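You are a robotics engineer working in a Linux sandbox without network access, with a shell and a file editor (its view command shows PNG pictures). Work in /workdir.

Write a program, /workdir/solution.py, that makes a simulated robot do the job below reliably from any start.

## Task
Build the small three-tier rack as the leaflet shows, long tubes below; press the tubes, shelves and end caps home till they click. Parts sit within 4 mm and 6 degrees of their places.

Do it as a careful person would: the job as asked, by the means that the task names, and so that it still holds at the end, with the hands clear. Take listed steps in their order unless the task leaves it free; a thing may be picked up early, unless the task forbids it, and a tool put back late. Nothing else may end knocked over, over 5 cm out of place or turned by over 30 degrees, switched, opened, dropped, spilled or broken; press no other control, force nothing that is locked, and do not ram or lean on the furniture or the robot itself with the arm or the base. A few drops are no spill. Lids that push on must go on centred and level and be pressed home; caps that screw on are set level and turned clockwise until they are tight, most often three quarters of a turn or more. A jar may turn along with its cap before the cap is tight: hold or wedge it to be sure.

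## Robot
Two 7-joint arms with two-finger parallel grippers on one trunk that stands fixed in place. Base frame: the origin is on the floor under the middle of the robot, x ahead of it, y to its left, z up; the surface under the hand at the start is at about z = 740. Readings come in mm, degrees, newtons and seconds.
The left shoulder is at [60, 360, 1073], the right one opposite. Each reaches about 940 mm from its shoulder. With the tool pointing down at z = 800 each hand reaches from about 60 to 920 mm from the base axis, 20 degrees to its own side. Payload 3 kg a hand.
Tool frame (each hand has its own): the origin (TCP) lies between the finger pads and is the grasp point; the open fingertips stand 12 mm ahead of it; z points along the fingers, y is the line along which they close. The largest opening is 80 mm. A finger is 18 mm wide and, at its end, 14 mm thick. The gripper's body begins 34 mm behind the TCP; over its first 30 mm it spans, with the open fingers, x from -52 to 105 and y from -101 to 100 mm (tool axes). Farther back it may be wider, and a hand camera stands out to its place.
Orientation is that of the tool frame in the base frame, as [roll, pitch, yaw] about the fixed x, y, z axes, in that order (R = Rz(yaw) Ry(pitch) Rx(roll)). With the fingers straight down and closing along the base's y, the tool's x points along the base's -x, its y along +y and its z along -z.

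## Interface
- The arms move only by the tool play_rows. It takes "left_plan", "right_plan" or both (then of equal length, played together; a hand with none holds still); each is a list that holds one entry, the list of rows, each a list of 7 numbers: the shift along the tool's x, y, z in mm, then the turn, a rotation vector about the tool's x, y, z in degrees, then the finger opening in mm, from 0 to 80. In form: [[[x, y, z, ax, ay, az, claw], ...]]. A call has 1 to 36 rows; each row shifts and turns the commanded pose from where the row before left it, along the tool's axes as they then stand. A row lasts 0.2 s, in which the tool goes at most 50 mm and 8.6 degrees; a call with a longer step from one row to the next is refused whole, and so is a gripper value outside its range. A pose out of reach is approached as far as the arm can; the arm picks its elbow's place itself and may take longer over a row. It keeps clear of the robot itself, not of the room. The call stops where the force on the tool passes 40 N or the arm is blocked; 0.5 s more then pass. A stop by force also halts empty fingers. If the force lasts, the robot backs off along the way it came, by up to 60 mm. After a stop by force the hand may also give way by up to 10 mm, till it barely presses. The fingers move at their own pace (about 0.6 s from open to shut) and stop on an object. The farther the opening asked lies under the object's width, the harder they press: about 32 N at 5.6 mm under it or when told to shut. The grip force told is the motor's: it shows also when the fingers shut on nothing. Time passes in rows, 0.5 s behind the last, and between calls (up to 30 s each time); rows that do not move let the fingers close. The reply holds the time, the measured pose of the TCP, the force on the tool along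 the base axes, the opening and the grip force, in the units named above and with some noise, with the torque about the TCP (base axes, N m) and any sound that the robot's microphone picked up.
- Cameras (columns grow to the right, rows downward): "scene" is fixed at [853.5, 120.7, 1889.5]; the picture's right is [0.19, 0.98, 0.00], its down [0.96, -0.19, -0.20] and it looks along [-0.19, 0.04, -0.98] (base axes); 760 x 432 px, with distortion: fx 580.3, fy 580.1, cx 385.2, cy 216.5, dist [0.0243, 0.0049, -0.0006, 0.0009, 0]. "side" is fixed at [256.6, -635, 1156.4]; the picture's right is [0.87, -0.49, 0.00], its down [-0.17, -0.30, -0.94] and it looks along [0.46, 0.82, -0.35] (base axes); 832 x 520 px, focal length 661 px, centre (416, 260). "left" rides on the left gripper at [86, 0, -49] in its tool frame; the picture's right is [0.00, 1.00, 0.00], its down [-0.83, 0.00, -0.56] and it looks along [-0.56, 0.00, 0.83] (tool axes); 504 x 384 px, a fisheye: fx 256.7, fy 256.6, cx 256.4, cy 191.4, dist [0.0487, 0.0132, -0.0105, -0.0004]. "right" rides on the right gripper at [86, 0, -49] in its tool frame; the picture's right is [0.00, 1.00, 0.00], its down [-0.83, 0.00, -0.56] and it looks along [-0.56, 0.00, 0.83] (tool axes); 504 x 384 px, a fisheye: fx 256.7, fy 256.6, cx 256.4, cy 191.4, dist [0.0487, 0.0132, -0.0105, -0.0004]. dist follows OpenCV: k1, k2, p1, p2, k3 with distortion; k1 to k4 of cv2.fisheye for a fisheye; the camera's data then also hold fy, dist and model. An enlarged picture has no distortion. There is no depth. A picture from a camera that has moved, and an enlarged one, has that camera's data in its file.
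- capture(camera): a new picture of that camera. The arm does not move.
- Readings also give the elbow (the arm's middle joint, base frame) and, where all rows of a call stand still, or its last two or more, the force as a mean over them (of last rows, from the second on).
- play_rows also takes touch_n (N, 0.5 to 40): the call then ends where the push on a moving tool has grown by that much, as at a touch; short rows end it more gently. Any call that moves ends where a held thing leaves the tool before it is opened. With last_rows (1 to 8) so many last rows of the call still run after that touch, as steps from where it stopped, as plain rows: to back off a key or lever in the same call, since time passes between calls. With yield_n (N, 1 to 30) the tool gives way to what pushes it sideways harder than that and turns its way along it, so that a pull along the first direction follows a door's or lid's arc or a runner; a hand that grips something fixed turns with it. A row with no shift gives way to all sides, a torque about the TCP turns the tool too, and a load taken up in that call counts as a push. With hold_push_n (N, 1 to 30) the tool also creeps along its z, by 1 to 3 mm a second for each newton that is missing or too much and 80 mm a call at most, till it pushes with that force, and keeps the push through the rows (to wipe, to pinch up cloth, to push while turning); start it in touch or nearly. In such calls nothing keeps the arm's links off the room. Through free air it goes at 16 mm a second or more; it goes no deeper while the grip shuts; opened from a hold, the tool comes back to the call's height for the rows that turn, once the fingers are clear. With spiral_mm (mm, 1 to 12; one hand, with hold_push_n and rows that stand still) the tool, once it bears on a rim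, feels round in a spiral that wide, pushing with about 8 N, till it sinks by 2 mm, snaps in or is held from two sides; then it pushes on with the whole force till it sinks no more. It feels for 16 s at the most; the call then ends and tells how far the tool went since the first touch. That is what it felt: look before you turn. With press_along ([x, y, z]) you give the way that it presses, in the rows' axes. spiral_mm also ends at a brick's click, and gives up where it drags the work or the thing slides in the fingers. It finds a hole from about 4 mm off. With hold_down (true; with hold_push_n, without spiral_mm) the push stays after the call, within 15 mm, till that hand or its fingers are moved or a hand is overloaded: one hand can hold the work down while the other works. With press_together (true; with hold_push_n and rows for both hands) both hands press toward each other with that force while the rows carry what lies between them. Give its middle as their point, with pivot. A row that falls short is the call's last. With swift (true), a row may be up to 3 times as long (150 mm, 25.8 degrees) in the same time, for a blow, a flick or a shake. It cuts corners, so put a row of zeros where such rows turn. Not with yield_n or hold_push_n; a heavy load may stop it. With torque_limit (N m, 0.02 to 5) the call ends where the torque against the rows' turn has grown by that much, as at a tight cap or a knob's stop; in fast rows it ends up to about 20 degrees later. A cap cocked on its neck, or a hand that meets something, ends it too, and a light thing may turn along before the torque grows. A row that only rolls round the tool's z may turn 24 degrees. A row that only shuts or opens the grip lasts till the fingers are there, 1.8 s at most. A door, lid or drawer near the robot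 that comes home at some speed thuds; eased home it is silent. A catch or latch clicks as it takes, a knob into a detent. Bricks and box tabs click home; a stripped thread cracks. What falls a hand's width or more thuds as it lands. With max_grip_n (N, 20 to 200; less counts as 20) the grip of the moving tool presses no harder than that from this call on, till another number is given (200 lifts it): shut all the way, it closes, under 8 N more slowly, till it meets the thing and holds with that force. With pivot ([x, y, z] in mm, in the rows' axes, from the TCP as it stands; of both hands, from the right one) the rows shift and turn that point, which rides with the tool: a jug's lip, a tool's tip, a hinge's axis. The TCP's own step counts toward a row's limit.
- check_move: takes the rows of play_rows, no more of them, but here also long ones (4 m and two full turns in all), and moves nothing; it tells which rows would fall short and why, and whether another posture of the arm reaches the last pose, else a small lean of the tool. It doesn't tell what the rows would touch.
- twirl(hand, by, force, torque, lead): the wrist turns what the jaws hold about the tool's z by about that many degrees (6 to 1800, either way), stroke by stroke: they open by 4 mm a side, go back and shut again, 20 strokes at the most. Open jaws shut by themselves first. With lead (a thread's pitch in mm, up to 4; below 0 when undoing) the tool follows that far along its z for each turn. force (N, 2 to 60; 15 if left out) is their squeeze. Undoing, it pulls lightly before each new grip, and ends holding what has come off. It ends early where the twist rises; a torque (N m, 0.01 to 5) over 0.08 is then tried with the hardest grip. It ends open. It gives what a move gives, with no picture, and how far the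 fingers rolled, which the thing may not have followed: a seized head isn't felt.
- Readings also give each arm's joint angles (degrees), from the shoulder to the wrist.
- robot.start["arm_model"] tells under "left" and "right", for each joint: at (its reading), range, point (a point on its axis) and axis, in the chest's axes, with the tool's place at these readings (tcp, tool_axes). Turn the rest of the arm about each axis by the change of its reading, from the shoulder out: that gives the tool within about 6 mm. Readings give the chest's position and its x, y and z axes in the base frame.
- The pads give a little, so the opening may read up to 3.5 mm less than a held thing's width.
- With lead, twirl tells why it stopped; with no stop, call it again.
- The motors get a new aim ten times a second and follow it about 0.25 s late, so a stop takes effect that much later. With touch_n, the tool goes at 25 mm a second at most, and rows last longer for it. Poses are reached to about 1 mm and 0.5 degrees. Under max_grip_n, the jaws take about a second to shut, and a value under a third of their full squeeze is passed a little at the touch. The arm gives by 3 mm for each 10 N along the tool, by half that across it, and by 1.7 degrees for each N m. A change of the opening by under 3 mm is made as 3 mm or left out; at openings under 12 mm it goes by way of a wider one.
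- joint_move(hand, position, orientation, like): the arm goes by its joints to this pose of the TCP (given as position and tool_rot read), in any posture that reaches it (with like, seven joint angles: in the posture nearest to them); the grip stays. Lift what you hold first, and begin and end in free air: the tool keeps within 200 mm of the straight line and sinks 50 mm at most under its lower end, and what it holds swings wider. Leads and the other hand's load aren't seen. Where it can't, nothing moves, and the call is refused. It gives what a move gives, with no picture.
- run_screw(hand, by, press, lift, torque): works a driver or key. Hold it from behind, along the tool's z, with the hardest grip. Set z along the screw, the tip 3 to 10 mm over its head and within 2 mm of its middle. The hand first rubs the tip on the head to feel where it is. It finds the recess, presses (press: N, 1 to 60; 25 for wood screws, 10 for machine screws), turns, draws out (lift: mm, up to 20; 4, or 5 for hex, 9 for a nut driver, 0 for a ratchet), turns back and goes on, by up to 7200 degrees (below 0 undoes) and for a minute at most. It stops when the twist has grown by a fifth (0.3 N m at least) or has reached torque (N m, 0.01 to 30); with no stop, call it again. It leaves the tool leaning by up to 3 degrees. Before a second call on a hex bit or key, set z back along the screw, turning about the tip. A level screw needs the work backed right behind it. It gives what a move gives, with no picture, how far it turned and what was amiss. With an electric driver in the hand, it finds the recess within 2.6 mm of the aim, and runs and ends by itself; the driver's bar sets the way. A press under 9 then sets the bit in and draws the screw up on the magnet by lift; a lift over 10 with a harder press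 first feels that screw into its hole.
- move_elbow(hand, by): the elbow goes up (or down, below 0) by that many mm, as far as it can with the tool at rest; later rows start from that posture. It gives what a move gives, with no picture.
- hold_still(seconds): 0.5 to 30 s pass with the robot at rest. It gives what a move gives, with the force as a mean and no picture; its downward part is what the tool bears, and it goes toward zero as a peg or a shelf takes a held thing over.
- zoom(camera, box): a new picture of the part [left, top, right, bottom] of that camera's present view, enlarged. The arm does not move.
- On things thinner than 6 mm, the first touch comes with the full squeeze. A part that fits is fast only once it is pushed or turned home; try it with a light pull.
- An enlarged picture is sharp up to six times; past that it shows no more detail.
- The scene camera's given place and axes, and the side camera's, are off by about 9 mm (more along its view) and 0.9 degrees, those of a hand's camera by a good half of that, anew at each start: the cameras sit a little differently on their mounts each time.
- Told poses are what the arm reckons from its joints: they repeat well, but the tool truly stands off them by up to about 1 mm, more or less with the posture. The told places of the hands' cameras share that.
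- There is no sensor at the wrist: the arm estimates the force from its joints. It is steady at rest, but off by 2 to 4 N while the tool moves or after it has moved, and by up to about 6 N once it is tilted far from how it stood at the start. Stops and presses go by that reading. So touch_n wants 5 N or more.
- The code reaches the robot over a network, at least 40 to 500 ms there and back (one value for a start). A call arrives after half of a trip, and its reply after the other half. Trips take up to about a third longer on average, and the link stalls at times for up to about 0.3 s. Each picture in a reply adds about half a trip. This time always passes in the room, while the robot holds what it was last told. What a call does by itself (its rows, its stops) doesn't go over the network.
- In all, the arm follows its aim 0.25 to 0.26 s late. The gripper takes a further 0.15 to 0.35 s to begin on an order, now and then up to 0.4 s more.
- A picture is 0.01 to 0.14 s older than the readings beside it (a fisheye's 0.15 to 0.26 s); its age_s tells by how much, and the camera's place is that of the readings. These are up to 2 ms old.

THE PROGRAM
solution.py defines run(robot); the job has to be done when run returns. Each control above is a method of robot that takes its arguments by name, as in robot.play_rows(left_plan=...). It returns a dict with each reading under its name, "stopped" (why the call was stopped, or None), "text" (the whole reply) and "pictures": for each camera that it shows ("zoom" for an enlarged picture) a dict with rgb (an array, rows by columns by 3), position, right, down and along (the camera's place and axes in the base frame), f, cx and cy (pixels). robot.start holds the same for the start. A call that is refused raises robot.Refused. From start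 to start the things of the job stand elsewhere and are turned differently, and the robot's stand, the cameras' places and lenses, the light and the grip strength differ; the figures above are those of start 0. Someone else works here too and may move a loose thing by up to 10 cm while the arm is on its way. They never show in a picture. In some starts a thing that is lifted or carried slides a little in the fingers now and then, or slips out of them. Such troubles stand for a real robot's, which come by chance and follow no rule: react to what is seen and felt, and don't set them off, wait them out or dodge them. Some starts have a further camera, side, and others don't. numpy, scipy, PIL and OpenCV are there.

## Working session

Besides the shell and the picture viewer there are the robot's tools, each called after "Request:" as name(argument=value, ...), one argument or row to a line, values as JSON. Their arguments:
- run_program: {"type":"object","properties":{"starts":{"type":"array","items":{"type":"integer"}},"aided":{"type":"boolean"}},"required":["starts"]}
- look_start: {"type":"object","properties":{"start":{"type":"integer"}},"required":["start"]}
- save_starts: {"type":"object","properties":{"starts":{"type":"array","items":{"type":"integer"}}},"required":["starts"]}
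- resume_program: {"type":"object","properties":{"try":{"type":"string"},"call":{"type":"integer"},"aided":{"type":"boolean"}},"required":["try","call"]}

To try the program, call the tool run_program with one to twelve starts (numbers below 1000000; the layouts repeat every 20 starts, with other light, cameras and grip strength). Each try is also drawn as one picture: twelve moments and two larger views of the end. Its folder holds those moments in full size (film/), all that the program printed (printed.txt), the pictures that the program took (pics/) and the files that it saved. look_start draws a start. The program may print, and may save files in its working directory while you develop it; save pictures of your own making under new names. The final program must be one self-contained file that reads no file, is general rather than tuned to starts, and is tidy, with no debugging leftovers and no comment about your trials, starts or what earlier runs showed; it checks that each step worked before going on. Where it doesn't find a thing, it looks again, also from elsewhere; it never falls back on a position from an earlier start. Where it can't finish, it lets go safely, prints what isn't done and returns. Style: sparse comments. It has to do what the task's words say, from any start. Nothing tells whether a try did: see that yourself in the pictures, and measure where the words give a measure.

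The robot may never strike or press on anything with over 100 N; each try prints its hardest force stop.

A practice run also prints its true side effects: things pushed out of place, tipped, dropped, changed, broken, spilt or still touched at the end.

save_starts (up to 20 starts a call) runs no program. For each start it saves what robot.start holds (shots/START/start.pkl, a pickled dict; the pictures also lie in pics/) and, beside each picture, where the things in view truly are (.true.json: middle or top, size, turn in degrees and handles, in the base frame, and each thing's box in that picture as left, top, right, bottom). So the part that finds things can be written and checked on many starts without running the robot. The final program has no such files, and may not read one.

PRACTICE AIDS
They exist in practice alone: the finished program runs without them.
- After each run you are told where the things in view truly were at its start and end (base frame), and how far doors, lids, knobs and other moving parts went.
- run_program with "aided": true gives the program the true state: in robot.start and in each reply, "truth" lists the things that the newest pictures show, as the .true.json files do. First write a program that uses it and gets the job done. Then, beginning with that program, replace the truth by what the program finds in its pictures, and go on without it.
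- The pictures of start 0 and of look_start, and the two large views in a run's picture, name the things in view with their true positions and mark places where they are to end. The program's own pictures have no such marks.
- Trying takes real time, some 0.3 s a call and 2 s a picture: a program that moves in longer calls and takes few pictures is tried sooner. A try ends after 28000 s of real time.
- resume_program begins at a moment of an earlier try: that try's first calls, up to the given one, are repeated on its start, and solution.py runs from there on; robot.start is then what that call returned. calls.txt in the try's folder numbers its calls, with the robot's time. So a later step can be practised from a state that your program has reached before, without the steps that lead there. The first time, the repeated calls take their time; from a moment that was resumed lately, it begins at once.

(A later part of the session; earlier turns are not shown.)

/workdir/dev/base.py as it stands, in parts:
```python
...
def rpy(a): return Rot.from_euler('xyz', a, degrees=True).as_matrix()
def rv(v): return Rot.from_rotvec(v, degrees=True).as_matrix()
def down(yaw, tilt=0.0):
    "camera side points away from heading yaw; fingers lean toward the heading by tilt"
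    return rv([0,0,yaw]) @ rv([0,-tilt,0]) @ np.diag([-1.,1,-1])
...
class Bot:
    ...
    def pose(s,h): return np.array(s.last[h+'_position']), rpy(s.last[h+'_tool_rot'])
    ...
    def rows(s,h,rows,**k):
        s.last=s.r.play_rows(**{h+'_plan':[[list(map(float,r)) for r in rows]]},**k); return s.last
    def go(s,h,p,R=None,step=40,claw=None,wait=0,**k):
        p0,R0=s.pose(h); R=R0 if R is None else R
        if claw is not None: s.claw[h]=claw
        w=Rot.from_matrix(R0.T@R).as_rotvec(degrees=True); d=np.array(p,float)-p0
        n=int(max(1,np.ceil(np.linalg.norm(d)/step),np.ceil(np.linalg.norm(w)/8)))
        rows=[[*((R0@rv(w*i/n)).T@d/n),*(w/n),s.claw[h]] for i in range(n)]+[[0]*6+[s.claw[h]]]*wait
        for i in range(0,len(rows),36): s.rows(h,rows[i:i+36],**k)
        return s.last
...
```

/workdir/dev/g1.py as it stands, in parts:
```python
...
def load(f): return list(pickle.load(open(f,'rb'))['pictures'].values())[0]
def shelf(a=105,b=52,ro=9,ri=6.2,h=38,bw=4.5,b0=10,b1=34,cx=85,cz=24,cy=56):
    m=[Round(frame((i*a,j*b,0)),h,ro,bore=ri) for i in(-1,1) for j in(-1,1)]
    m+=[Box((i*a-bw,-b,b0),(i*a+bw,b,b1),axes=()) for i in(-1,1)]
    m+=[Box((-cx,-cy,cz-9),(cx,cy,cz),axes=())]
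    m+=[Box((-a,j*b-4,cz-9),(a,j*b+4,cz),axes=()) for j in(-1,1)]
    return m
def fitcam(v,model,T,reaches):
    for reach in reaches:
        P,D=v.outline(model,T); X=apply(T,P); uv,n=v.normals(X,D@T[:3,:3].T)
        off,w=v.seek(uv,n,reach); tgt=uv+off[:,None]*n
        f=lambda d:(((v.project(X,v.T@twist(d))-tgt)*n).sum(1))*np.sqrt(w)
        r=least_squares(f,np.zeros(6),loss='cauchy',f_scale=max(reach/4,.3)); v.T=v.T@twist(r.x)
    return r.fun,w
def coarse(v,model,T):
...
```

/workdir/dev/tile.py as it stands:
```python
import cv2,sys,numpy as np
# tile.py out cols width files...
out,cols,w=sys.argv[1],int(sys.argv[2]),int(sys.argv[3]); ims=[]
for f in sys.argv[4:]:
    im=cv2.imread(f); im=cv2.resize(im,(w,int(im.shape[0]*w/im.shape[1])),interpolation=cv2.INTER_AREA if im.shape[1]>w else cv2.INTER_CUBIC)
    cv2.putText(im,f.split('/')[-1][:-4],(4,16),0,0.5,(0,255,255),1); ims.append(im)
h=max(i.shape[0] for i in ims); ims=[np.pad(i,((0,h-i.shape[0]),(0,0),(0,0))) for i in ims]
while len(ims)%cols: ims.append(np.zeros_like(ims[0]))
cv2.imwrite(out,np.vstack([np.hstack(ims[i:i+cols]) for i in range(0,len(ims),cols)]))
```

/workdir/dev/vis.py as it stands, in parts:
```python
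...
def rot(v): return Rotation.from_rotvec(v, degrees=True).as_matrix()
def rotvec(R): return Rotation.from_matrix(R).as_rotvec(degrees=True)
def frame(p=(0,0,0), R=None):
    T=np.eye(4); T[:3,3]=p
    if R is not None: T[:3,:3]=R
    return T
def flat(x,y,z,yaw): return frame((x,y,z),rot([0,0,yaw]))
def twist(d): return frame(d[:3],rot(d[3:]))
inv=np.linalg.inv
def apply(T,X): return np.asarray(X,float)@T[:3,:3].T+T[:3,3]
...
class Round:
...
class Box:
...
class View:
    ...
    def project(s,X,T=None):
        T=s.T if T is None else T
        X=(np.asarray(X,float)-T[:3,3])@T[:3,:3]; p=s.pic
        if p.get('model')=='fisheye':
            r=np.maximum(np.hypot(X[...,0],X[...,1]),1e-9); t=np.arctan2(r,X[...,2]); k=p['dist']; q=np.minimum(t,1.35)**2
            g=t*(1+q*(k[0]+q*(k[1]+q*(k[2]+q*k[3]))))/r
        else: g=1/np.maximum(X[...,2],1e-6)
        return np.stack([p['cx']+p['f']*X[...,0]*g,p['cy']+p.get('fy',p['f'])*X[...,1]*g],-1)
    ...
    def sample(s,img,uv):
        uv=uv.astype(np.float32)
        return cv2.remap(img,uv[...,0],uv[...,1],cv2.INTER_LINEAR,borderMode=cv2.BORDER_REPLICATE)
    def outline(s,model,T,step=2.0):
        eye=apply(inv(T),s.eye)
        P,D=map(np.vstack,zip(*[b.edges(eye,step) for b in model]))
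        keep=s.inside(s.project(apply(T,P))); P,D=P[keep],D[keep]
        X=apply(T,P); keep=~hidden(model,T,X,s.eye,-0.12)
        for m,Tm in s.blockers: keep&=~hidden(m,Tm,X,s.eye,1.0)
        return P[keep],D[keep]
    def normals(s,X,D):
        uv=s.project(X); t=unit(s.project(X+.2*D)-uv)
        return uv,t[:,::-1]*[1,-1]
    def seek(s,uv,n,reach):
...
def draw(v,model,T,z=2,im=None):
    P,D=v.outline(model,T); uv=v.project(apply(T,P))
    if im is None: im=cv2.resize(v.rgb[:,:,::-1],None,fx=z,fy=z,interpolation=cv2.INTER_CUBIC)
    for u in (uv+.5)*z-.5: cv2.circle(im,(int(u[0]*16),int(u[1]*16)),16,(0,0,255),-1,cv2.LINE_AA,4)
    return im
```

View /workdir/v/a.png

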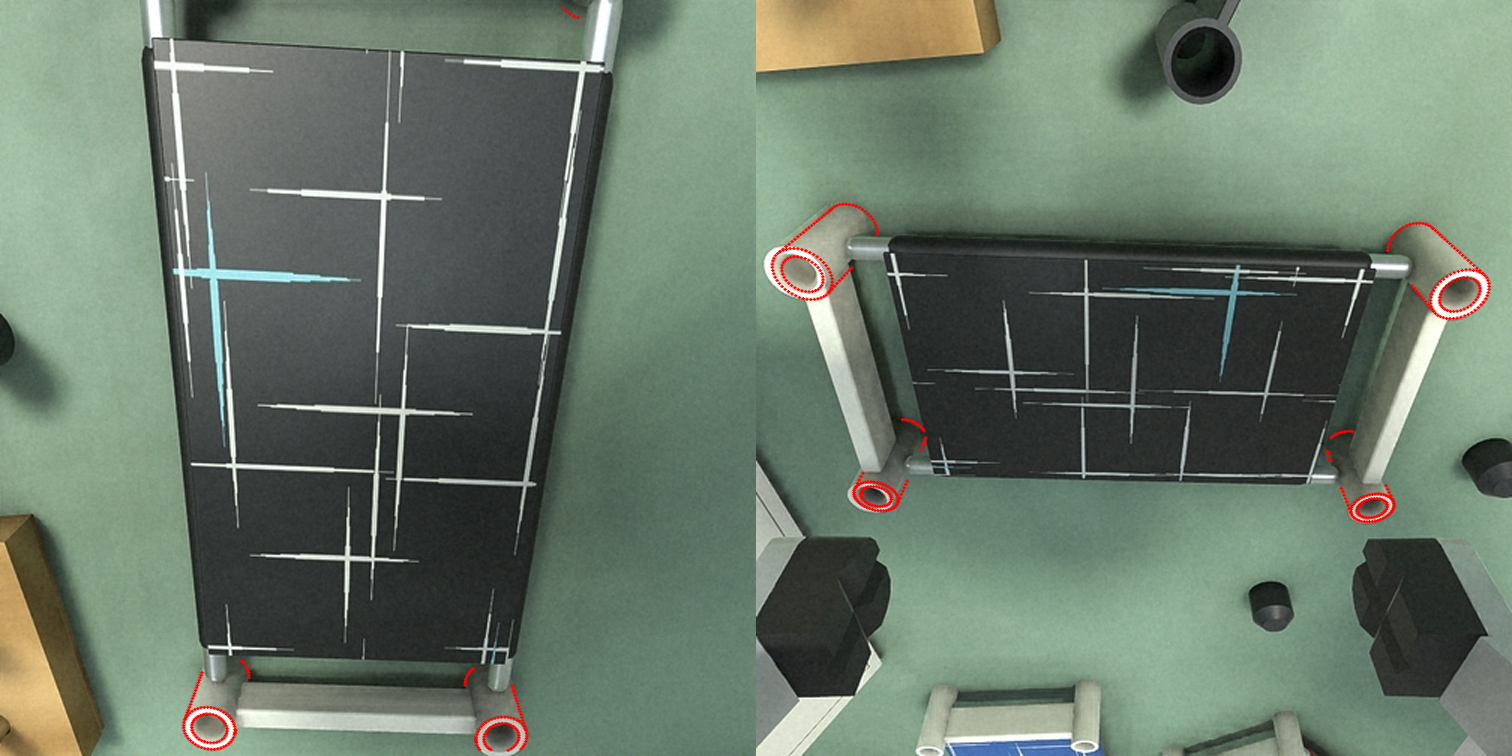

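```bash
cd /workdir; cat > dev/g2.py <<'E'
import sys; sys.path.insert(0,'dev')
from g1 import *
T=flat(721,151,740,-2); m=shelf()
E0=twist([1.4,.4,4.5,-.15,.45,-.09])
V=[];RD=[]
for i in range(12):
  for k in 'zf':
    v=View(load(f'runs/005_start0/left{i}_{k}.pkl')); v.T=v.told@E0
    r,w=fitcam(v,m,T,[3,2,2]); E=inv(v.told)@v.T
    print(i,k,len(r),np.median(abs(r)).round(3),w.mean().round(2),E[:3,3],rotvec(E[:3,:3]))
    V.append(v); d=pickle.load(open(f'runs/005_start0/left{i}_r.pkl','rb')); RD.append(d)
CAM=np.array([86,0,-49.3]); 
a=np.degrees(np.arcsin(.5624)); RC=np.c_[[0,1,0],[-.8269,0,-.5624],[-.5624,0,.8269]]; RC=Rotation.from_matrix(RC).as_matrix()
for mode in('cam','tcp'):
 for sel in 'zf':
  obs=[]
  for v,d in list(zip(V,RD))[(sel=='f')::2]:
    P,D=v.outline(m,T); X=apply(T,P); uv,n=v.normals(X,D@T[:3,:3].T); off,w=v.seek(uv,n,2)
    base=v.told.copy()
    if mode=='tcp': base[:3,3]=np.array(d['left_position'])+base[:3,:3]@RC.T@CAM
    obs.append((v,base,P,uv+off[:,None]*n,n,np.sqrt(w)))
  def f(x,per=False):
    out=[]
    for v,base,P,t,n,w in obs:
        s=np.sign(P[:,:2]); c=s*[105,52]; rad=P[:,:2]-c; r=np.linalg.norm(rad,axis=1,keepdims=True)
        Q=np.c_[c+s*x[12:14]+rad/r*(r+np.where(r>8,x[14],x[15])),P[:,2]*(1+x[16]/38)]
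        uv=v.project(apply(T@twist(x[6:12]),Q),base@twist(x[:6]))
        uv=(uv-[v.pic['cx'],v.pic['cy']])*(1+x[17]/100)+[v.pic['cx'],v.pic['cy']]
        out.append(((uv-t)*n).sum(1)*w)
    return out if per else np.concatenate(out)
  x0=np.zeros(18); x0[:6]=[1.4,.4,4.5,-.15,.45,-.09]
  r=least_squares(f,x0,loss='cauchy',f_scale=.5)
  print(mode,sel,'E',r.x[:6],'obj',r.x[6:12],'geom',r.x[12:],'cost',r.cost, np.array([np.median(abs(o)) for o in f(r.x,True)]))
E
python3 dev/g2.py
```

```text
0 z 203 0.101 0.95 [1.45 1.27 4.83] [ 0.    0.41 -0.13]
0 f 219 0.263 0.95 [0.84 5.11 5.08] [ 0.69  0.66 -0.04]
1 z 398 0.179 0.98 [1.31 0.6  4.74] [-0.16  0.49 -0.1 ]
1 f 466 0.265 0.96 [1.86 0.62 4.76] [-0.23  0.44 -0.17]
2 z 421 0.12 0.95 [0.87 0.53 4.36] [-0.14  0.47 -0.09]
2 f 339 0.156 0.95 [1.84 0.52 4.64] [-0.19  0.35 -0.19]
3 z 462 0.135 0.96 [0.65 0.23 4.36] [-0.15  0.42 -0.09]
3 f 466 0.148 0.93 [1.02 0.41 4.25] [-0.2   0.42 -0.12]
4 z 491 0.179 0.93 [1.   0.18 4.32] [-0.18  0.44 -0.1 ]
4 f 491 0.208 0.92 [1.15 0.1  4.3 ] [-0.24  0.52 -0.08]
5 z 347 0.139 0.96 [1.39 0.11 4.43] [-0.21  0.43 -0.08]
5 f 378 0.23 0.98 [1.33 0.88 4.78] [-0.07  0.55 -0.01]
6 z 401 0.138 0.96 [1.46 0.35 4.48] [-0.15  0.45 -0.08]
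6 f 338 0.172 0.92 [3.65 0.8  4.57] [-0.12  0.1  -0.18]
7 z 458 0.179 0.95 [1.77 0.39 4.4 ] [-0.11  0.42 -0.12]
7 f 466 0.133 0.94 [2.31 0.37 4.25] [-0.22  0.39 -0.11]
8 z 429 0.118 0.94 [1.8  0.66 4.72] [-0.07  0.45 -0.09]
8 f 446 0.121 0.92 [1.95 1.07 4.89] [-0.06  0.48 -0.09]
9 z 452 0.17 0.95 [1.39 1.09 4.71] [-0.05  0.51 -0.08]
9 f 452 0.122 0.92 [1.82 1.04 4.74] [-0.11  0.52 -0.1 ]
10 z 309 0.104 0.96 [1.31 0.66 4.79] [-0.11  0.46 -0.08]
10 f 268 0.382 0.91 [-0.27  5.01  6.34] [ 0.5   0.84 -0.14]
11 z 208 0.126 0.96 [1.3  1.47 4.88] [ 0.02  0.45 -0.1 ]
11 f 219 0.249 0.92 [0.1  6.41 5.23] [ 0.96  0.8  -0.11]
cam z E [ 1.04  0.83  3.39 -0.11  0.55 -0.26] obj [-0.48 -0.09  0.91 -0.03  0.01  0.19] geom [ 0.09  0.05  0.02  0.36 -0.1   0.09] cost 165.54121916304055 [0.08 0.15 0.17 0.21 0.14 0.19 0.15 0.18 0.18 0.16 0.2  0.18]
cam f E [ 1.38  0.66  3.71 -0.2   0.57 -0.29] obj [-0.49 -0.09  1.18 -0.03 -0.05  0.2 ] geom [-0.15 -0.07  0.09 -0.06 -0.41  0.13] cost 195.5811641489445 [0.25 0.29 0.18 0.2  0.2  0.31 0.24 0.15 0.16 0.15 0.4  0.25]
tcp z E [ 1.16  0.89  3.5  -0.08  0.49 -0.2 ] obj [ 0.13  0.17  0.02 -0.04  0.05  0.11] geom [ 0.41  0.22  0.04  0.38 -0.01  0.05] cost 216.33968239420648 [0.22 0.3  0.2  0.24 0.22 0.36 0.23 0.27 0.18 0.22 0.16 0.3 ]
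tcp f E [ 1.21  0.83  3.45 -0.16  0.59 -0.23] obj [ 0.1   0.14  0.37 -0.04 -0.02  0.15] geom [ 0.21  0.11  0.12 -0.05 -0.21  0.15] cost 193.87626142649412 [0.27 0.35 0.16 0.21 0.22 0.26 0.17 0.17 0.15 0.14 0.35 0.24]
```

```bash
cd /workdir; cat > dev/e3.py <<'E'
def run(robot):
    b=Bot(robot); h='left'; rng=np.random.default_rng(0)
    b.go(h,[640,151,950],down(0)); p,R=b.pose(h); st=[p,R]
    def do(rows,tag):
        b.rows(h,[[*r,80] for r in rows])
        for r in rows: st[0]=st[0]+st[1]@r[:3]; st[1]=st[1]@rv(r[3:])
        p,R=b.pose(h)
        print(tag,'cmd',st[0],'err',p-st[0],Rot.from_matrix(R@st[1].T).as_rotvec(degrees=True),b.last[h+'_force'],b.last[h+'_joint angles'])
    for s in [1]*8+[-1]*8: do([[0,0,0,0,0,.12*s]],'yaw')
    for s in [1]*8+[-1]*8: do([[0,.2*s,0,0,0,0]],'y')
    for s in [1]*4+[-1]*4: do([[0,.2*s,-3,0,0,.1*s],[0,0,3,0,0,0]],'zy')
    for s in [1]*4+[-1]*4: do([[0,.2*s,-15,0,0,.1*s],[0,0,15,0,0,0]],'Zy')
    for i in range(8): do([[*rng.uniform(-20,20,3),*rng.uniform(-3,3,3)]],'rnd')
    for i in range(8): do([[*rng.uniform(-20,20,3),*rng.uniform(-3,3,3)],[0]*6,[0]*6],'rnd0')
    for i in range(8): do([[*rng.uniform(-20,20,3),*rng.uniform(-3,3,3)],[0,0,2,0,0,0],[0,0,2,0,0,0],[0,0,2,0,0,0]],'rndz')
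E
cat dev/base.py dev/e3.py > solution.py
```

```text
(no output)
```

Request:
run_program(
  starts=[0],
  aided=true,
)

```text
start 0: the program ran to its end; ended at 89 s after 73 calls; force stops 0; side effects: none; picture: runs/006_start0/film.png
truly, at the start (base frame, mm): black rack shelf middle [721.0, 151.0, 759.0], turned -2.0 degrees; stiff side panel middle [493.0, -151.0, 766.0], turned -4.0 degrees; stiff side panel middle [591.0, -214.0, 766.0], turned -118.0 degrees; stiff side panel middle [682.0, -13.0, 766.0], turned -25.0 degrees; stiff side panel middle [645.0, -143.0, 766.0], turned 96.0 degrees; long rack tube middle [832.0, 13.0, 807.0], turned -85.0 degrees; long rack tube middle [836.0, -34.0, 807.0], turned -85.0 degrees; long rack tube middle [840.0, -82.0, 807.0], turned -85.0 degrees; long rack tube middle [844.0, -130.0, 807.0], turned -85.0 degrees; blue rack shelf middle [792.0, 553.0, 759.0], turned -85.0 degrees; short rack tube middle [784.0, 10.0, 790.0], turned -85.0 degrees; short rack tube middle [788.0, -38.0, 790.0], turned -85.0 degrees; short rack tube middle [792.0, -86.0, 790.0], turned -85.0 degrees; short rack tube middle [796.0, -134.0, 790.0], turned -85.0 degrees; red rack shelf middle [577.0, 608.0, 759.0], turned 128.0 degrees; end cap middle [553.0, 343.0, 750.0], turned 179.0 degrees
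truly, at the end (base frame, mm): black rack shelf middle [721.0, 151.0, 759.0], turned -2.0 degrees; stiff side panel middle [493.0, -151.0, 766.0], turned -4.0 degrees; stiff side panel middle [591.0, -214.0, 766.0], turned -118.0 degrees; stiff side panel middle [682.0, -13.0, 766.0], turned -25.0 degrees; stiff side panel middle [645.0, -143.0, 766.0], turned 96.0 degrees; long rack tube middle [832.0, 13.0, 807.0], turned -85.0 degrees; long rack tube middle [836.0, -34.0, 807.0], turned -85.0 degrees; long rack tube middle [840.0, -82.0, 807.0], turned -85.0 degrees; long rack tube middle [844.0, -130.0, 807.0], turned -85.0 degrees; blue rack shelf middle [792.0, 553.0, 759.0], turned -85.0 degrees; short rack tube middle [784.0, 10.0, 790.0], turned -85.0 degrees; short rack tube middle [788.0, -38.0, 790.0], turned -85.0 degrees; short rack tube middle [792.0, -86.0, 790.0], turned -85.0 degrees; short rack tube middle [796.0, -134.0, 790.0], turned -85.0 degrees; red rack shelf middle [577.0, 608.0, 759.0], turned 128.0 degrees; end cap middle [553.0, 343.0, 750.0], turned 179.0 degrees
  0.53] [-0.13 -0.   -0.38] [1.6, 0.2, -0.8] [12.0, 19.7, 11.7, 105.9, -1.1, 62.7, 23.4]
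rnd cmd [610.92 135.88 954.93] err [0.18 0.22 0.57] [-0.05 -0.01 -0.48] [-0.3, -0.8, 0.1] [11.5, 20.1, 10.9, 107.9, -1.8, 61.0, 23.6]
rnd cmd [607.96 129.23 959.63] err [0.34 0.67 0.57] [ 0.1  -0.28 -0.05] [1.4, -0.3, -0.1] [11.2, 18.3, 11.5, 110.3, -0.2, 57.7, 22.8]
rnd0 cmd [622.92 142.42 945.93] err [-0.12  0.68  0.17] [-0.24 -0.25 -0.07] [1.0, -0.1, 1.0] [10.9, 22.2, 10.3, 106.1, -1.0, 60.8, 24.1]
rnd0 cmd [630.41 128.78 946.58] err [0.29 0.32 0.42] [-0.18 -0.03 -0.3 ] [1.3, -0.3, -0.9] [11.6, 23.1, 10.5, 105.0, -0.1, 59.0, 26.9]
rnd0 cmd [637.59 117.5  962.37] err [-0.29  0.    0.03] [ 0.05 -0.29 -0.2 ] [0.5, -0.3, -0.6] [12.2, 22.9, 10.8, 103.2, -0.5, 59.5, 27.2]
rnd0 cmd [648.61 136.24 966.03] err [-0.21  0.06  0.37] [-0.32 -0.08 -0.18] [0.4, 1.0, -0.2] [11.4, 24.1, 10.1, 100.2, -2.1, 63.0, 23.8]
rnd0 cmd [650.34 154.5  966.05] err [0.16 0.4  0.35] [-0.17 -0.04 -0.31] [3.3, -1.3, -0.3] [10.0, 23.9, 9.9, 100.3, -2.6, 64.1, 19.4]
rnd0 cmd [631.08 153.38 958.36] err [ 0.52 -0.18  0.74] [ 0.05 -0.25 -0.11] [1.4, -0.8, -2.6] [10.1, 21.6, 10.4, 105.1, -2.5, 61.7, 18.6]
rnd0 cmd [633.68 162.78 949.65] err [0.32 0.32 0.25] [ 0.02 -0.12 -0.15] [0.6, -1.1, -0.1] [8.2, 20.7, 10.7, 108.6, -0.5, 56.3, 14.8]
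rnd0 cmd [620.02 183.13 970.11] err [0.08 0.17 0.09] [-0.03 -0.15 -0.02] [1.9, -1.1, -0.2] [5.4, 17.3, 11.3, 110.0, 2.9, 60.8, 8.4]
rndz cmd [632.38 198.72 945.25] err [-0.28 -0.12  0.35] [ 0.06 -0.09 -0.26] [2.0, -1.5, -0.3] [4.0, 20.3, 10.7, 109.4, 4.3, 58.3, 6.7]
rndz cmd [622.34 216.89 948.58] err [0.66 0.71 0.32] [-0.23 -0.12 -0.16] [1.1, -0.1, -0.6] [2.2, 17.8, 10.6, 112.8, 5.2, 57.3, 2.0]
rndz cmd [639.71 222.84 934.49] err [0.49 0.66 0.51] [-0.1  -0.21 -0.08] [2.5, -0.2, 0.3] [3.6, 22.1, 9.2, 108.1, 1.6, 59.1, 6.6]
rndz cmd [625.41 223.45 913.45] err [0.39 0.45 0.75] [-0.17 -0.15 -0.33] [1.1, -1.5, -0.4] [5.1, 22.9, 8.3, 109.8, -0.6, 59.0, 10.8]
rndz cmd [626.47 220.39 888.04] err [0.13 0.21 0.26] [-0.3  -0.12 -0.01] [2.6, 0.0, 1.5] [5.6, 24.8, 8.0, 111.4, -0.5, 53.9, 12.6]
rndz cmd [612.64 209.84 899.82] err [0.46 0.36 0.68] [-0.12 -0.24 -0.21] [1.9, -0.6, -0.5] [6.9, 22.4, 8.3, 113.1, -1.5, 55.3, 14.3]
rndz cmd [600.81 212.53 904.66] err [0.19 0.37 0.54] [-0.08  0.04 -0.27] [1.6, -0.8, 0.8] [6.7, 21.2, 8.4, 113.9, -1.4, 57.9, 13.5]
rndz cmd [580.71 208.06 900.81] err [0.49 0.64 0.49] [-0.25 -0.11 -0.15] [0.5, -0.4, -0.3] [6.9, 19.8, 8.8, 116.6, 0.3, 58.4, 15.4]
```

```bash
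cd /workdir; head -48 runs/006*/printed.txt | cut -c1-4,30-170
```

```text
yaw rr [-0.1  0.3  0.2] [-0.1  -0.1   0.12] [1.7, 0.4, -0.6] [10.4, 19.7, 10.1, 111.2, -4.5, 49.5, 22.9]
yaw rr [0.4 0.2 0.3] [-0.1  -0.1  -0.26] [1.6, 0.4, -0.1] [10.3, 19.8, 10.2, 111.0, -4.5, 49.6, 22.4]
yaw rr [0.5 0.1 0.4] [-0.1  -0.1  -0.14] [1.6, 0.3, -0.2] [10.3, 19.7, 10.2, 111.0, -4.5, 49.6, 22.4]
yaw rr [0.5 0.1 0.3] [-0.1  -0.1  -0.02] [1.7, 0.3, -0.3] [10.3, 19.7, 10.2, 111.0, -4.5, 49.6, 22.4]
yaw rr [0.5 0.1 0.3] [-0.1 -0.1  0.1] [1.6, 0.3, -0.2] [10.3, 19.7, 10.2, 111.0, -4.5, 49.6, 22.4]
yaw rr [0.5 0.2 0.3] [-0.1  -0.1  -0.28] [1.4, 0.4, -0.6] [10.3, 19.8, 10.2, 111.0, -4.5, 49.6, 21.9]
yaw rr [0.5 0.2 0.3] [-0.1  -0.1  -0.16] [1.5, 0.4, -0.5] [10.3, 19.8, 10.2, 111.0, -4.5, 49.6, 21.9]
yaw rr [0.5 0.2 0.3] [-0.1  -0.1  -0.04] [1.5, 0.4, -0.5] [10.3, 19.8, 10.2, 111.0, -4.5, 49.6, 21.9]
yaw rr [0.5 0.2 0.3] [-0.1  -0.1  -0.16] [1.5, 0.4, -0.6] [10.3, 19.8, 10.2, 111.0, -4.5, 49.6, 21.9]
yaw rr [0.5 0.2 0.3] [-0.1  -0.1  -0.28] [1.5, 0.3, -0.5] [10.3, 19.8, 10.2, 111.0, -4.5, 49.6, 21.9]
yaw rr [0.5 0.2 0.3] [-0.1 -0.1 -0.4] [1.5, 0.4, -0.6] [10.3, 19.8, 10.2, 111.0, -4.5, 49.6, 21.9]
yaw rr [0.4 0.2 0.3] [-0.1  -0.1  -0.02] [1.7, 0.8, -0.4] [10.3, 19.8, 10.2, 111.0, -4.5, 49.6, 22.4]
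yaw rr [0.4 0.2 0.3] [-0.1  -0.1  -0.14] [1.7, 0.9, -0.4] [10.3, 19.7, 10.2, 111.0, -4.5, 49.6, 22.4]
yaw rr [0.5 0.2 0.3] [-0.1  -0.1  -0.26] [1.7, 0.9, -0.4] [10.3, 19.7, 10.2, 111.0, -4.5, 49.6, 22.4]
yaw rr [0.5 0.2 0.3] [-0.1  -0.1  -0.38] [1.7, 0.9, -0.3] [10.3, 19.7, 10.2, 111.0, -4.5, 49.6, 22.4]
yaw rr [0.4 0.2 0.3] [-0.1 -0.1  0. ] [1.6, 1.0, -0.8] [10.4, 19.7, 10.1, 111.0, -4.5, 49.6, 22.9]
y cm [0.4 0.  0.3] [-0.1 -0.1  0. ] [1.6, 1.0, -0.7] [10.4, 19.7, 10.1, 111.0, -4.5, 49.6, 22.9]
y cm [ 0.4 -0.2  0.3] [-0.1 -0.1  0. ] [1.6, 1.0, -0.8] [10.4, 19.7, 10.1, 111.0, -4.5, 49.6, 22.9]
y cm [0.5 0.5 0.1] [-0.1 -0.1  0. ] [1.0, 0.6, -0.7] [10.3, 19.7, 10.1, 111.1, -4.4, 49.6, 22.8]
y cm [0.5 0.2 0.1] [-0.1 -0.1  0. ] [1.1, 0.6, -0.8] [10.3, 19.7, 10.1, 111.1, -4.5, 49.6, 22.8]
y cm [0.5 0.  0.1] [-0.1 -0.1  0. ] [1.0, 0.5, -0.8] [10.3, 19.7, 10.1, 111.1, -4.5, 49.6, 22.8]
y cm [ 0.5 -0.2  0.1] [-0.1 -0.1  0. ] [1.1, 0.6, -0.8] [10.3, 19.7, 10.1, 111.1, -4.5, 49.6, 22.8]
y cm [ 0.5 -0.4  0.1] [-0.1 -0.1  0. ] [1.0, 0.5, -0.8] [10.3, 19.7, 10.1, 111.1, -4.5, 49.6, 22.8]
y cm [ 0.6  0.6 -0.1] [-0.1 -0.1  0. ] [1.0, 0.8, -0.6] [10.3, 19.7, 10.0, 111.1, -4.4, 49.6, 22.7]
y cm [ 0.6  0.7 -0. ] [-0.1 -0.1  0. ] [1.1, 0.8, -0.6] [10.3, 19.7, 10.0, 111.1, -4.4, 49.6, 22.7]
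y cm [ 0.6  0.1 -0. ] [-0.1 -0.1  0. ] [1.6, 1.0, -0.2] [10.3, 19.7, 10.1, 111.1, -4.5, 49.6, 22.8]
y cm [ 0.6  0.4 -0.1] [-0.1 -0.1  0. ] [1.7, 1.0, -0.2] [10.3, 19.7, 10.1, 111.1, -4.5, 49.6, 22.8]
y cm [ 0.6  0.6 -0.1] [-0.1 -0.1  0. ] [1.6, 1.0, -0.2] [10.3, 19.7, 10.1, 111.1, -4.5, 49.6, 22.8]
y cm [ 0.6  0.7 -0.1] [-0.1 -0.1  0. ] [1.6, 1.0, -0.2] [10.3, 19.7, 10.1, 111.1, -4.5, 49.6, 22.8]
y cm [ 0.6  0.9 -0.1] [-0.1 -0.1  0. ] [1.6, 1.1, -0.2] [10.3, 19.7, 10.1, 111.1, -4.5, 49.6, 22.8]
y cm [0.2 0.1 0.1] [-0.1 -0.1  0. ] [1.9, 1.2, -0.2] [10.4, 19.7, 10.1, 111.0, -4.5, 49.6, 22.9]
y cm [0.2 0.4 0.1] [-0.1 -0.1  0. ] [1.9, 1.2, -0.2] [10.4, 19.7, 10.1, 111.0, -4.5, 49.6, 22.9]
zy cr [0.1 0.2 0.5] [-0.1 -0.1  0.1] [0.9, -0.2, -0.2] [10.4, 19.7, 10.1, 111.0, -4.5, 49.7, 22.9]
zy cr [0.3 0.6 0.1] [-0.1 -0.1 -0.3] [1.2, -0.1, 0.3] [10.3, 19.7, 10.1, 111.0, -4.5, 49.6, 22.3]
zy cr [0.3 0.  0.5] [-0.1 -0.1 -0.2] [1.4, -0.3, 0.2] [10.3, 19.7, 10.1, 111.0, -4.5, 49.7, 22.4]
zy cr [ 0.5  1.1 -0.1] [-0.1 -0.1 -0.1] [2.5, -1.1, 0.0] [10.3, 19.7, 10.1, 111.1, -4.5, 49.6, 22.3]
zy cr [ 0.6 -0.   0.6] [-0.1 -0.1 -0.2] [2.1, -0.1, -1.0] [10.3, 19.7, 10.1, 111.0, -4.5, 49.7, 22.4]
zy cr [0.6 0.3 0.3] [-0.1 -0.1 -0.3] [0.6, 0.1, -0.3] [10.3, 19.8, 10.1, 111.0, -4.5, 49.7, 22.4]
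zy cr [0.7 0.5 0.7] [-0.1 -0.1 -0.4] [0.7, 0.6, 0.2] [10.3, 19.7, 10.1, 111.0, -4.5, 49.7, 22.3]
zy cr [0.6 0.8 0.7] [-0.1 -0.1  0. ] [0.3, -0.4, -0.3] [10.4, 19.7, 10.0, 111.0, -4.4, 49.7, 22.8]
Zy cr [0.7 0.3 0.8] [-0.1 -0.1  0.1] [0.5, -1.7, -2.0] [10.5, 19.8, 10.0, 110.9, -4.4, 49.7, 22.8]
Zy cr [ 0.6 -0.1 -0. ] [-0.1  0.  -0.3] [2.7, -0.9, 0.8] [10.4, 19.8, 10.0, 110.9, -4.5, 49.7, 22.4]
Zy cr [-0.1  0.1  1.1] [-0.1 -0.1 -0.2] [0.9, 0.9, 1.1] [10.4, 19.6, 10.0, 111.1, -4.4, 49.7, 22.3]
Zy cr [ 0.1 -0.1  0.8] [-0.1 -0.  -0.1] [2.6, 0.4, 1.1] [10.4, 19.7, 10.0, 111.0, -4.4, 49.7, 22.3]
Zy cr [ 0.2 -0.   0.7] [-0.1 -0.  -0.2] [3.1, -1.0, -1.1] [10.5, 19.7, 10.0, 111.0, -4.4, 49.7, 22.3]
Zy cr [0.5 0.2 1. ] [-0.1  0.  -0.3] [1.3, -0.7, 0.5] [10.5, 19.7, 10.0, 110.9, -4.4, 49.8, 22.3]
Zy cr [0.1 0.1 0.2] [-0.1  0.  -0.4] [1.3, 0.4, 0.5] [10.5, 19.8, 9.9, 111.0, -4.4, 49.7, 22.3]
Zy cr [ 0.3 -0.2  1.1] [-0.1 -0.   0. ] [0.9, -0.6, -0.1] [10.6, 19.7, 9.8, 110.9, -4.3, 49.8, 22.8]
```

```bash
cd /workdir; cat > dev/g3.py <<'E'
import sys; sys.path.insert(0,'dev')
from g1 import *
ALONGX=rot([0,90,0])
def shelf(bw=4.5,b0=10,b1=34,cx=85,cz=24,cy=52,rz=19,rr=4,cr=5):
    m=[Round(frame((i*105,j*52,0)),38,9,bore=6.5) for i in(-1,1) for j in(-1,1)]
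    m+=[Box((i*105-bw,-52,b0),(i*105+bw,52,b1),axes=(1,)) for i in(-1,1)]
    m+=[Box((-cx,-cy,cz-1),(cx,cy,cz),axes=(1,))]
    m+=[Round(frame((-105,j*52,rz),ALONGX),210,rr,rims=()) for j in(-1,1)]
    m+=[Round(frame((-cx,j*52,rz),ALONGX),2*cx,cr,rims=()) for j in(-1,1)]
    return m
def score(v,m,T):
    P,D=v.outline(m,T)
    if not len(P): return 0,0
    X=apply(T,P); uv,n=v.normals(X,D@T[:3,:3].T)
    g=np.linalg.norm(v.sample(v.img,(uv+.5*n)[None])-v.sample(v.img,(uv-.5*n)[None]),axis=2)[0]
    return (g/(g+15)).sum(),len(g)
def tune(V,mk,par,T,rng=4,it=2):
    for _ in range(it):
        for k in par:
            xs=par[k]+np.arange(-rng,rng+.01,.25); sc=[]
            for x in xs:
                q={**par,k:x}; r=np.sum([score(v,mk(**q),T(**q) if callable(T) else T) for v in V],0); sc.append(r[0]/r[1])
            par[k]=float(xs[np.argmax(sc)])
        print(par,max(sc)); rng=1.5
    return par
if __name__=='__main__':
  T=flat(721,151,740,-2)
  E0=twist([1.4,.4,4.5,-.15,.45,-.09]); V=[]
  for i in (1,2,3,4,5,7,8):
    v=View(load(f'runs/005_start0/left{i}_z.pkl')); v.T=v.told@E0; fitcam(v,shelf()[:4],T,[2,2]); V.append(v)
  par=tune(V,shelf,dict(bw=4.5,b0=10,b1=34,cx=85,cz=24,rz=19,rr=4,cr=5),T)
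  s=View(load('runs/004_start0/s1.pkl')); 
  best=None
  coarse(s,shelf(**par),T); fitcam(s,shelf(**par),T,[12,10,8,6,4,3,2])
  cv2.imwrite('v/a.png',np.hstack([draw(V[0],shelf(**par),T,1.5),draw(V[2],shelf(**par),T,1.5)]))
  cv2.imwrite('v/b.png',draw(s,shelf(**par),T,1.8))
E
time python3 dev/g3.py
```

```text
{'bw': 2.75, 'b0': 9.0, 'b1': 31.75, 'cx': 82.75, 'cz': 24.25, 'rz': 18.5, 'rr': 3.75, 'cr': 4.75} 0.6496180777920375
{'bw': 3.75, 'b0': 10.5, 'b1': 31.25, 'cx': 82.75, 'cz': 24.0, 'rz': 19.0, 'rr': 4.0, 'cr': 4.75} 0.6771986886778314
real	0m12.167s
user	0m12.160s
sys	0m0.104s
```

View /workdir/v/a.png

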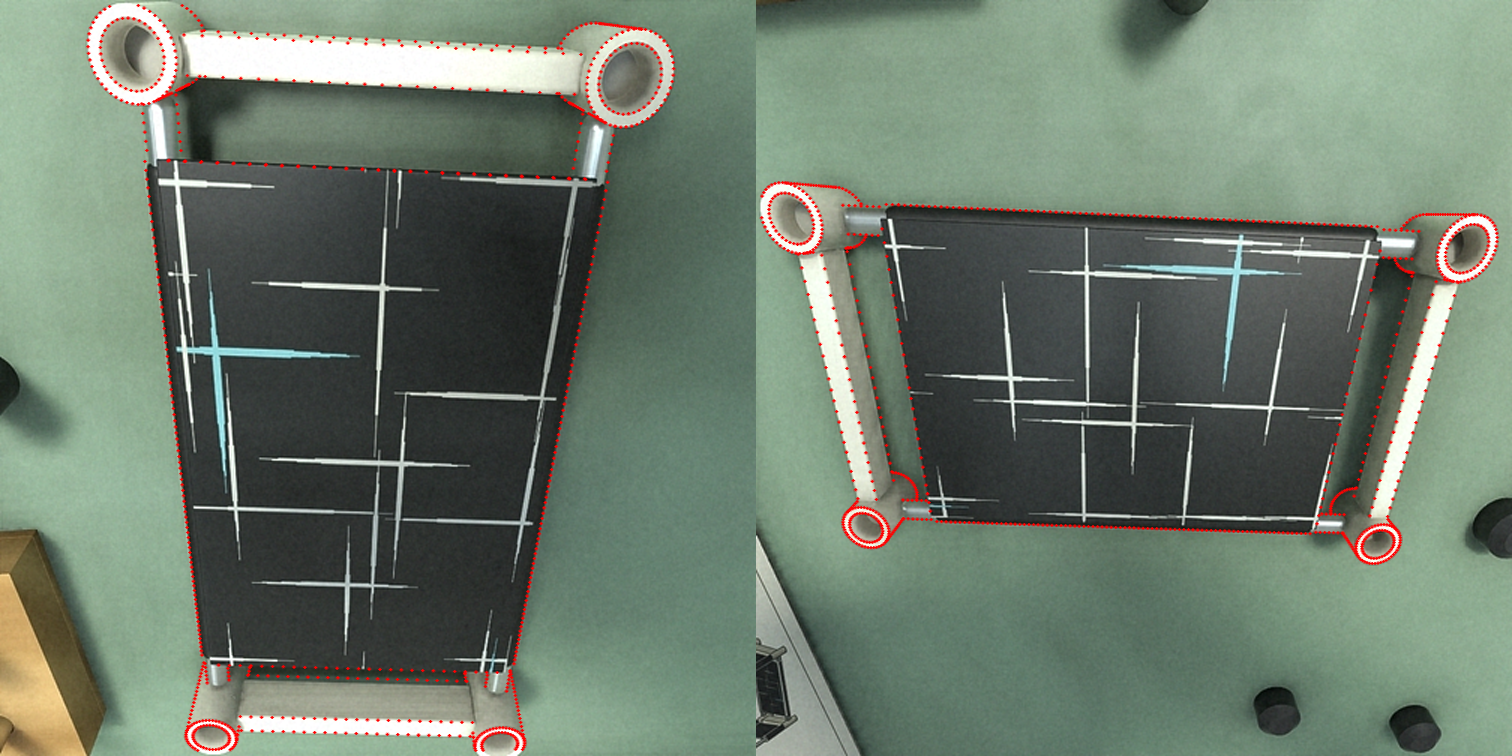

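```bash
cd /workdir; python3 - <<'E'
import pickle,numpy as np,sys
sys.path.insert(0,'dev')
from base import *
for s in range(20):
    d=pickle.load(open(f'shots/{s}/start.pkl','rb')); o=[]
    for h in('left','right'):
        p=d['pictures'][h]; R=rpy(d[h+'_tool_rot'])
        o+=[R.T@(p['position']-d[h+'_position']),p['f'],p['cx']]
    print(s,*o)
E
python3 dev/tile.py v/a.png 4 378 shots/{1,4,5,9,11,15}/pics/000_{left,right}.png
```

```text
0 [ 86.6   -0.05 -49.4 ] 256.7 256.4 [ 85.2    0.45 -49.6 ] 256.7 256.4
1 [ 85.8    0.85 -49.4 ] 256.7 256.4 [ 86.5  -0.8 -49.8] 256.7 256.4
2 [ 85.49   0.2  -49.55] 256.7 256.4 [ 86.6  -0.4 -49.4] 256.7 256.4
3 [ 86.6  -0.1 -49.2] 256.7 256.4 [ 85.31  -0.21 -49.65] 256.7 256.4
4 [ 86.6  -0.  -49.2] 256.7 256.4 [ 86.3  -0.2 -49.1] 256.7 256.4
5 [ 85.9    0.72 -49.  ] 256.7 256.4 [ 86.1   -0.65 -49.9 ] 256.7 256.4
6 [ 86.69   0.13 -49.25] 256.7 256.4 [ 84.9  -0.3 -50. ] 256.7 256.4
7 [ 85.    -0.15 -49.7 ] 256.7 256.4 [ 86.7    0.45 -49.8 ] 256.7 256.4
8 [ 86.6   -0.25 -49.5 ] 256.7 256.4 [ 85.5   0.1 -49.9] 256.7 256.4
9 [ 85.49   0.49 -49.25] 256.7 256.4 [ 82.8  -0.8 -44.4] 256.7 256.4
10 [ 85.6  -0.5 -49.4] 256.7 256.4 [ 86.5    0.85 -49.8 ] 256.7 256.4
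11 [ 86.21  -0.47 -48.95] 256.7 256.4 [ 85.6    0.75 -49.9 ] 256.7 256.4
12 [ 86.3  -0.6 -49.3] 256.7 256.4 [ 85.7   0.9 -49.5] 256.7 256.4
13 [ 86.69  -0.37 -49.35] 256.7 256.4 [ 85.     0.35 -49.9 ] 256.7 256.4
14 [ 85.4  -0.1 -49.1] 256.7 256.4 [ 86.9  -0.3 -49.9] 256.7 256.4
15 [ 86.4   0.4 -49.3] 256.7 256.4 [ 85.9  -0.7 -49.9] 256.7 256.4
16 [ 85.6   -0.83 -49.7 ] 256.7 256.4 [ 86.1   0.9 -49.8] 256.7 256.4
17 [ 86.1  -0.2 -49.2] 256.7 256.4 [ 86.4  -0.  -49. ] 256.7 256.4
18 [ 85.9    0.35 -49.3 ] 256.7 256.4 [ 86.19  -0.6  -49.75] 256.7 256.4
19 [ 85.5  -0.1 -49.3] 256.7 256.4 [ 86.59  -0.5  -49.55] 256.7 256.4
```

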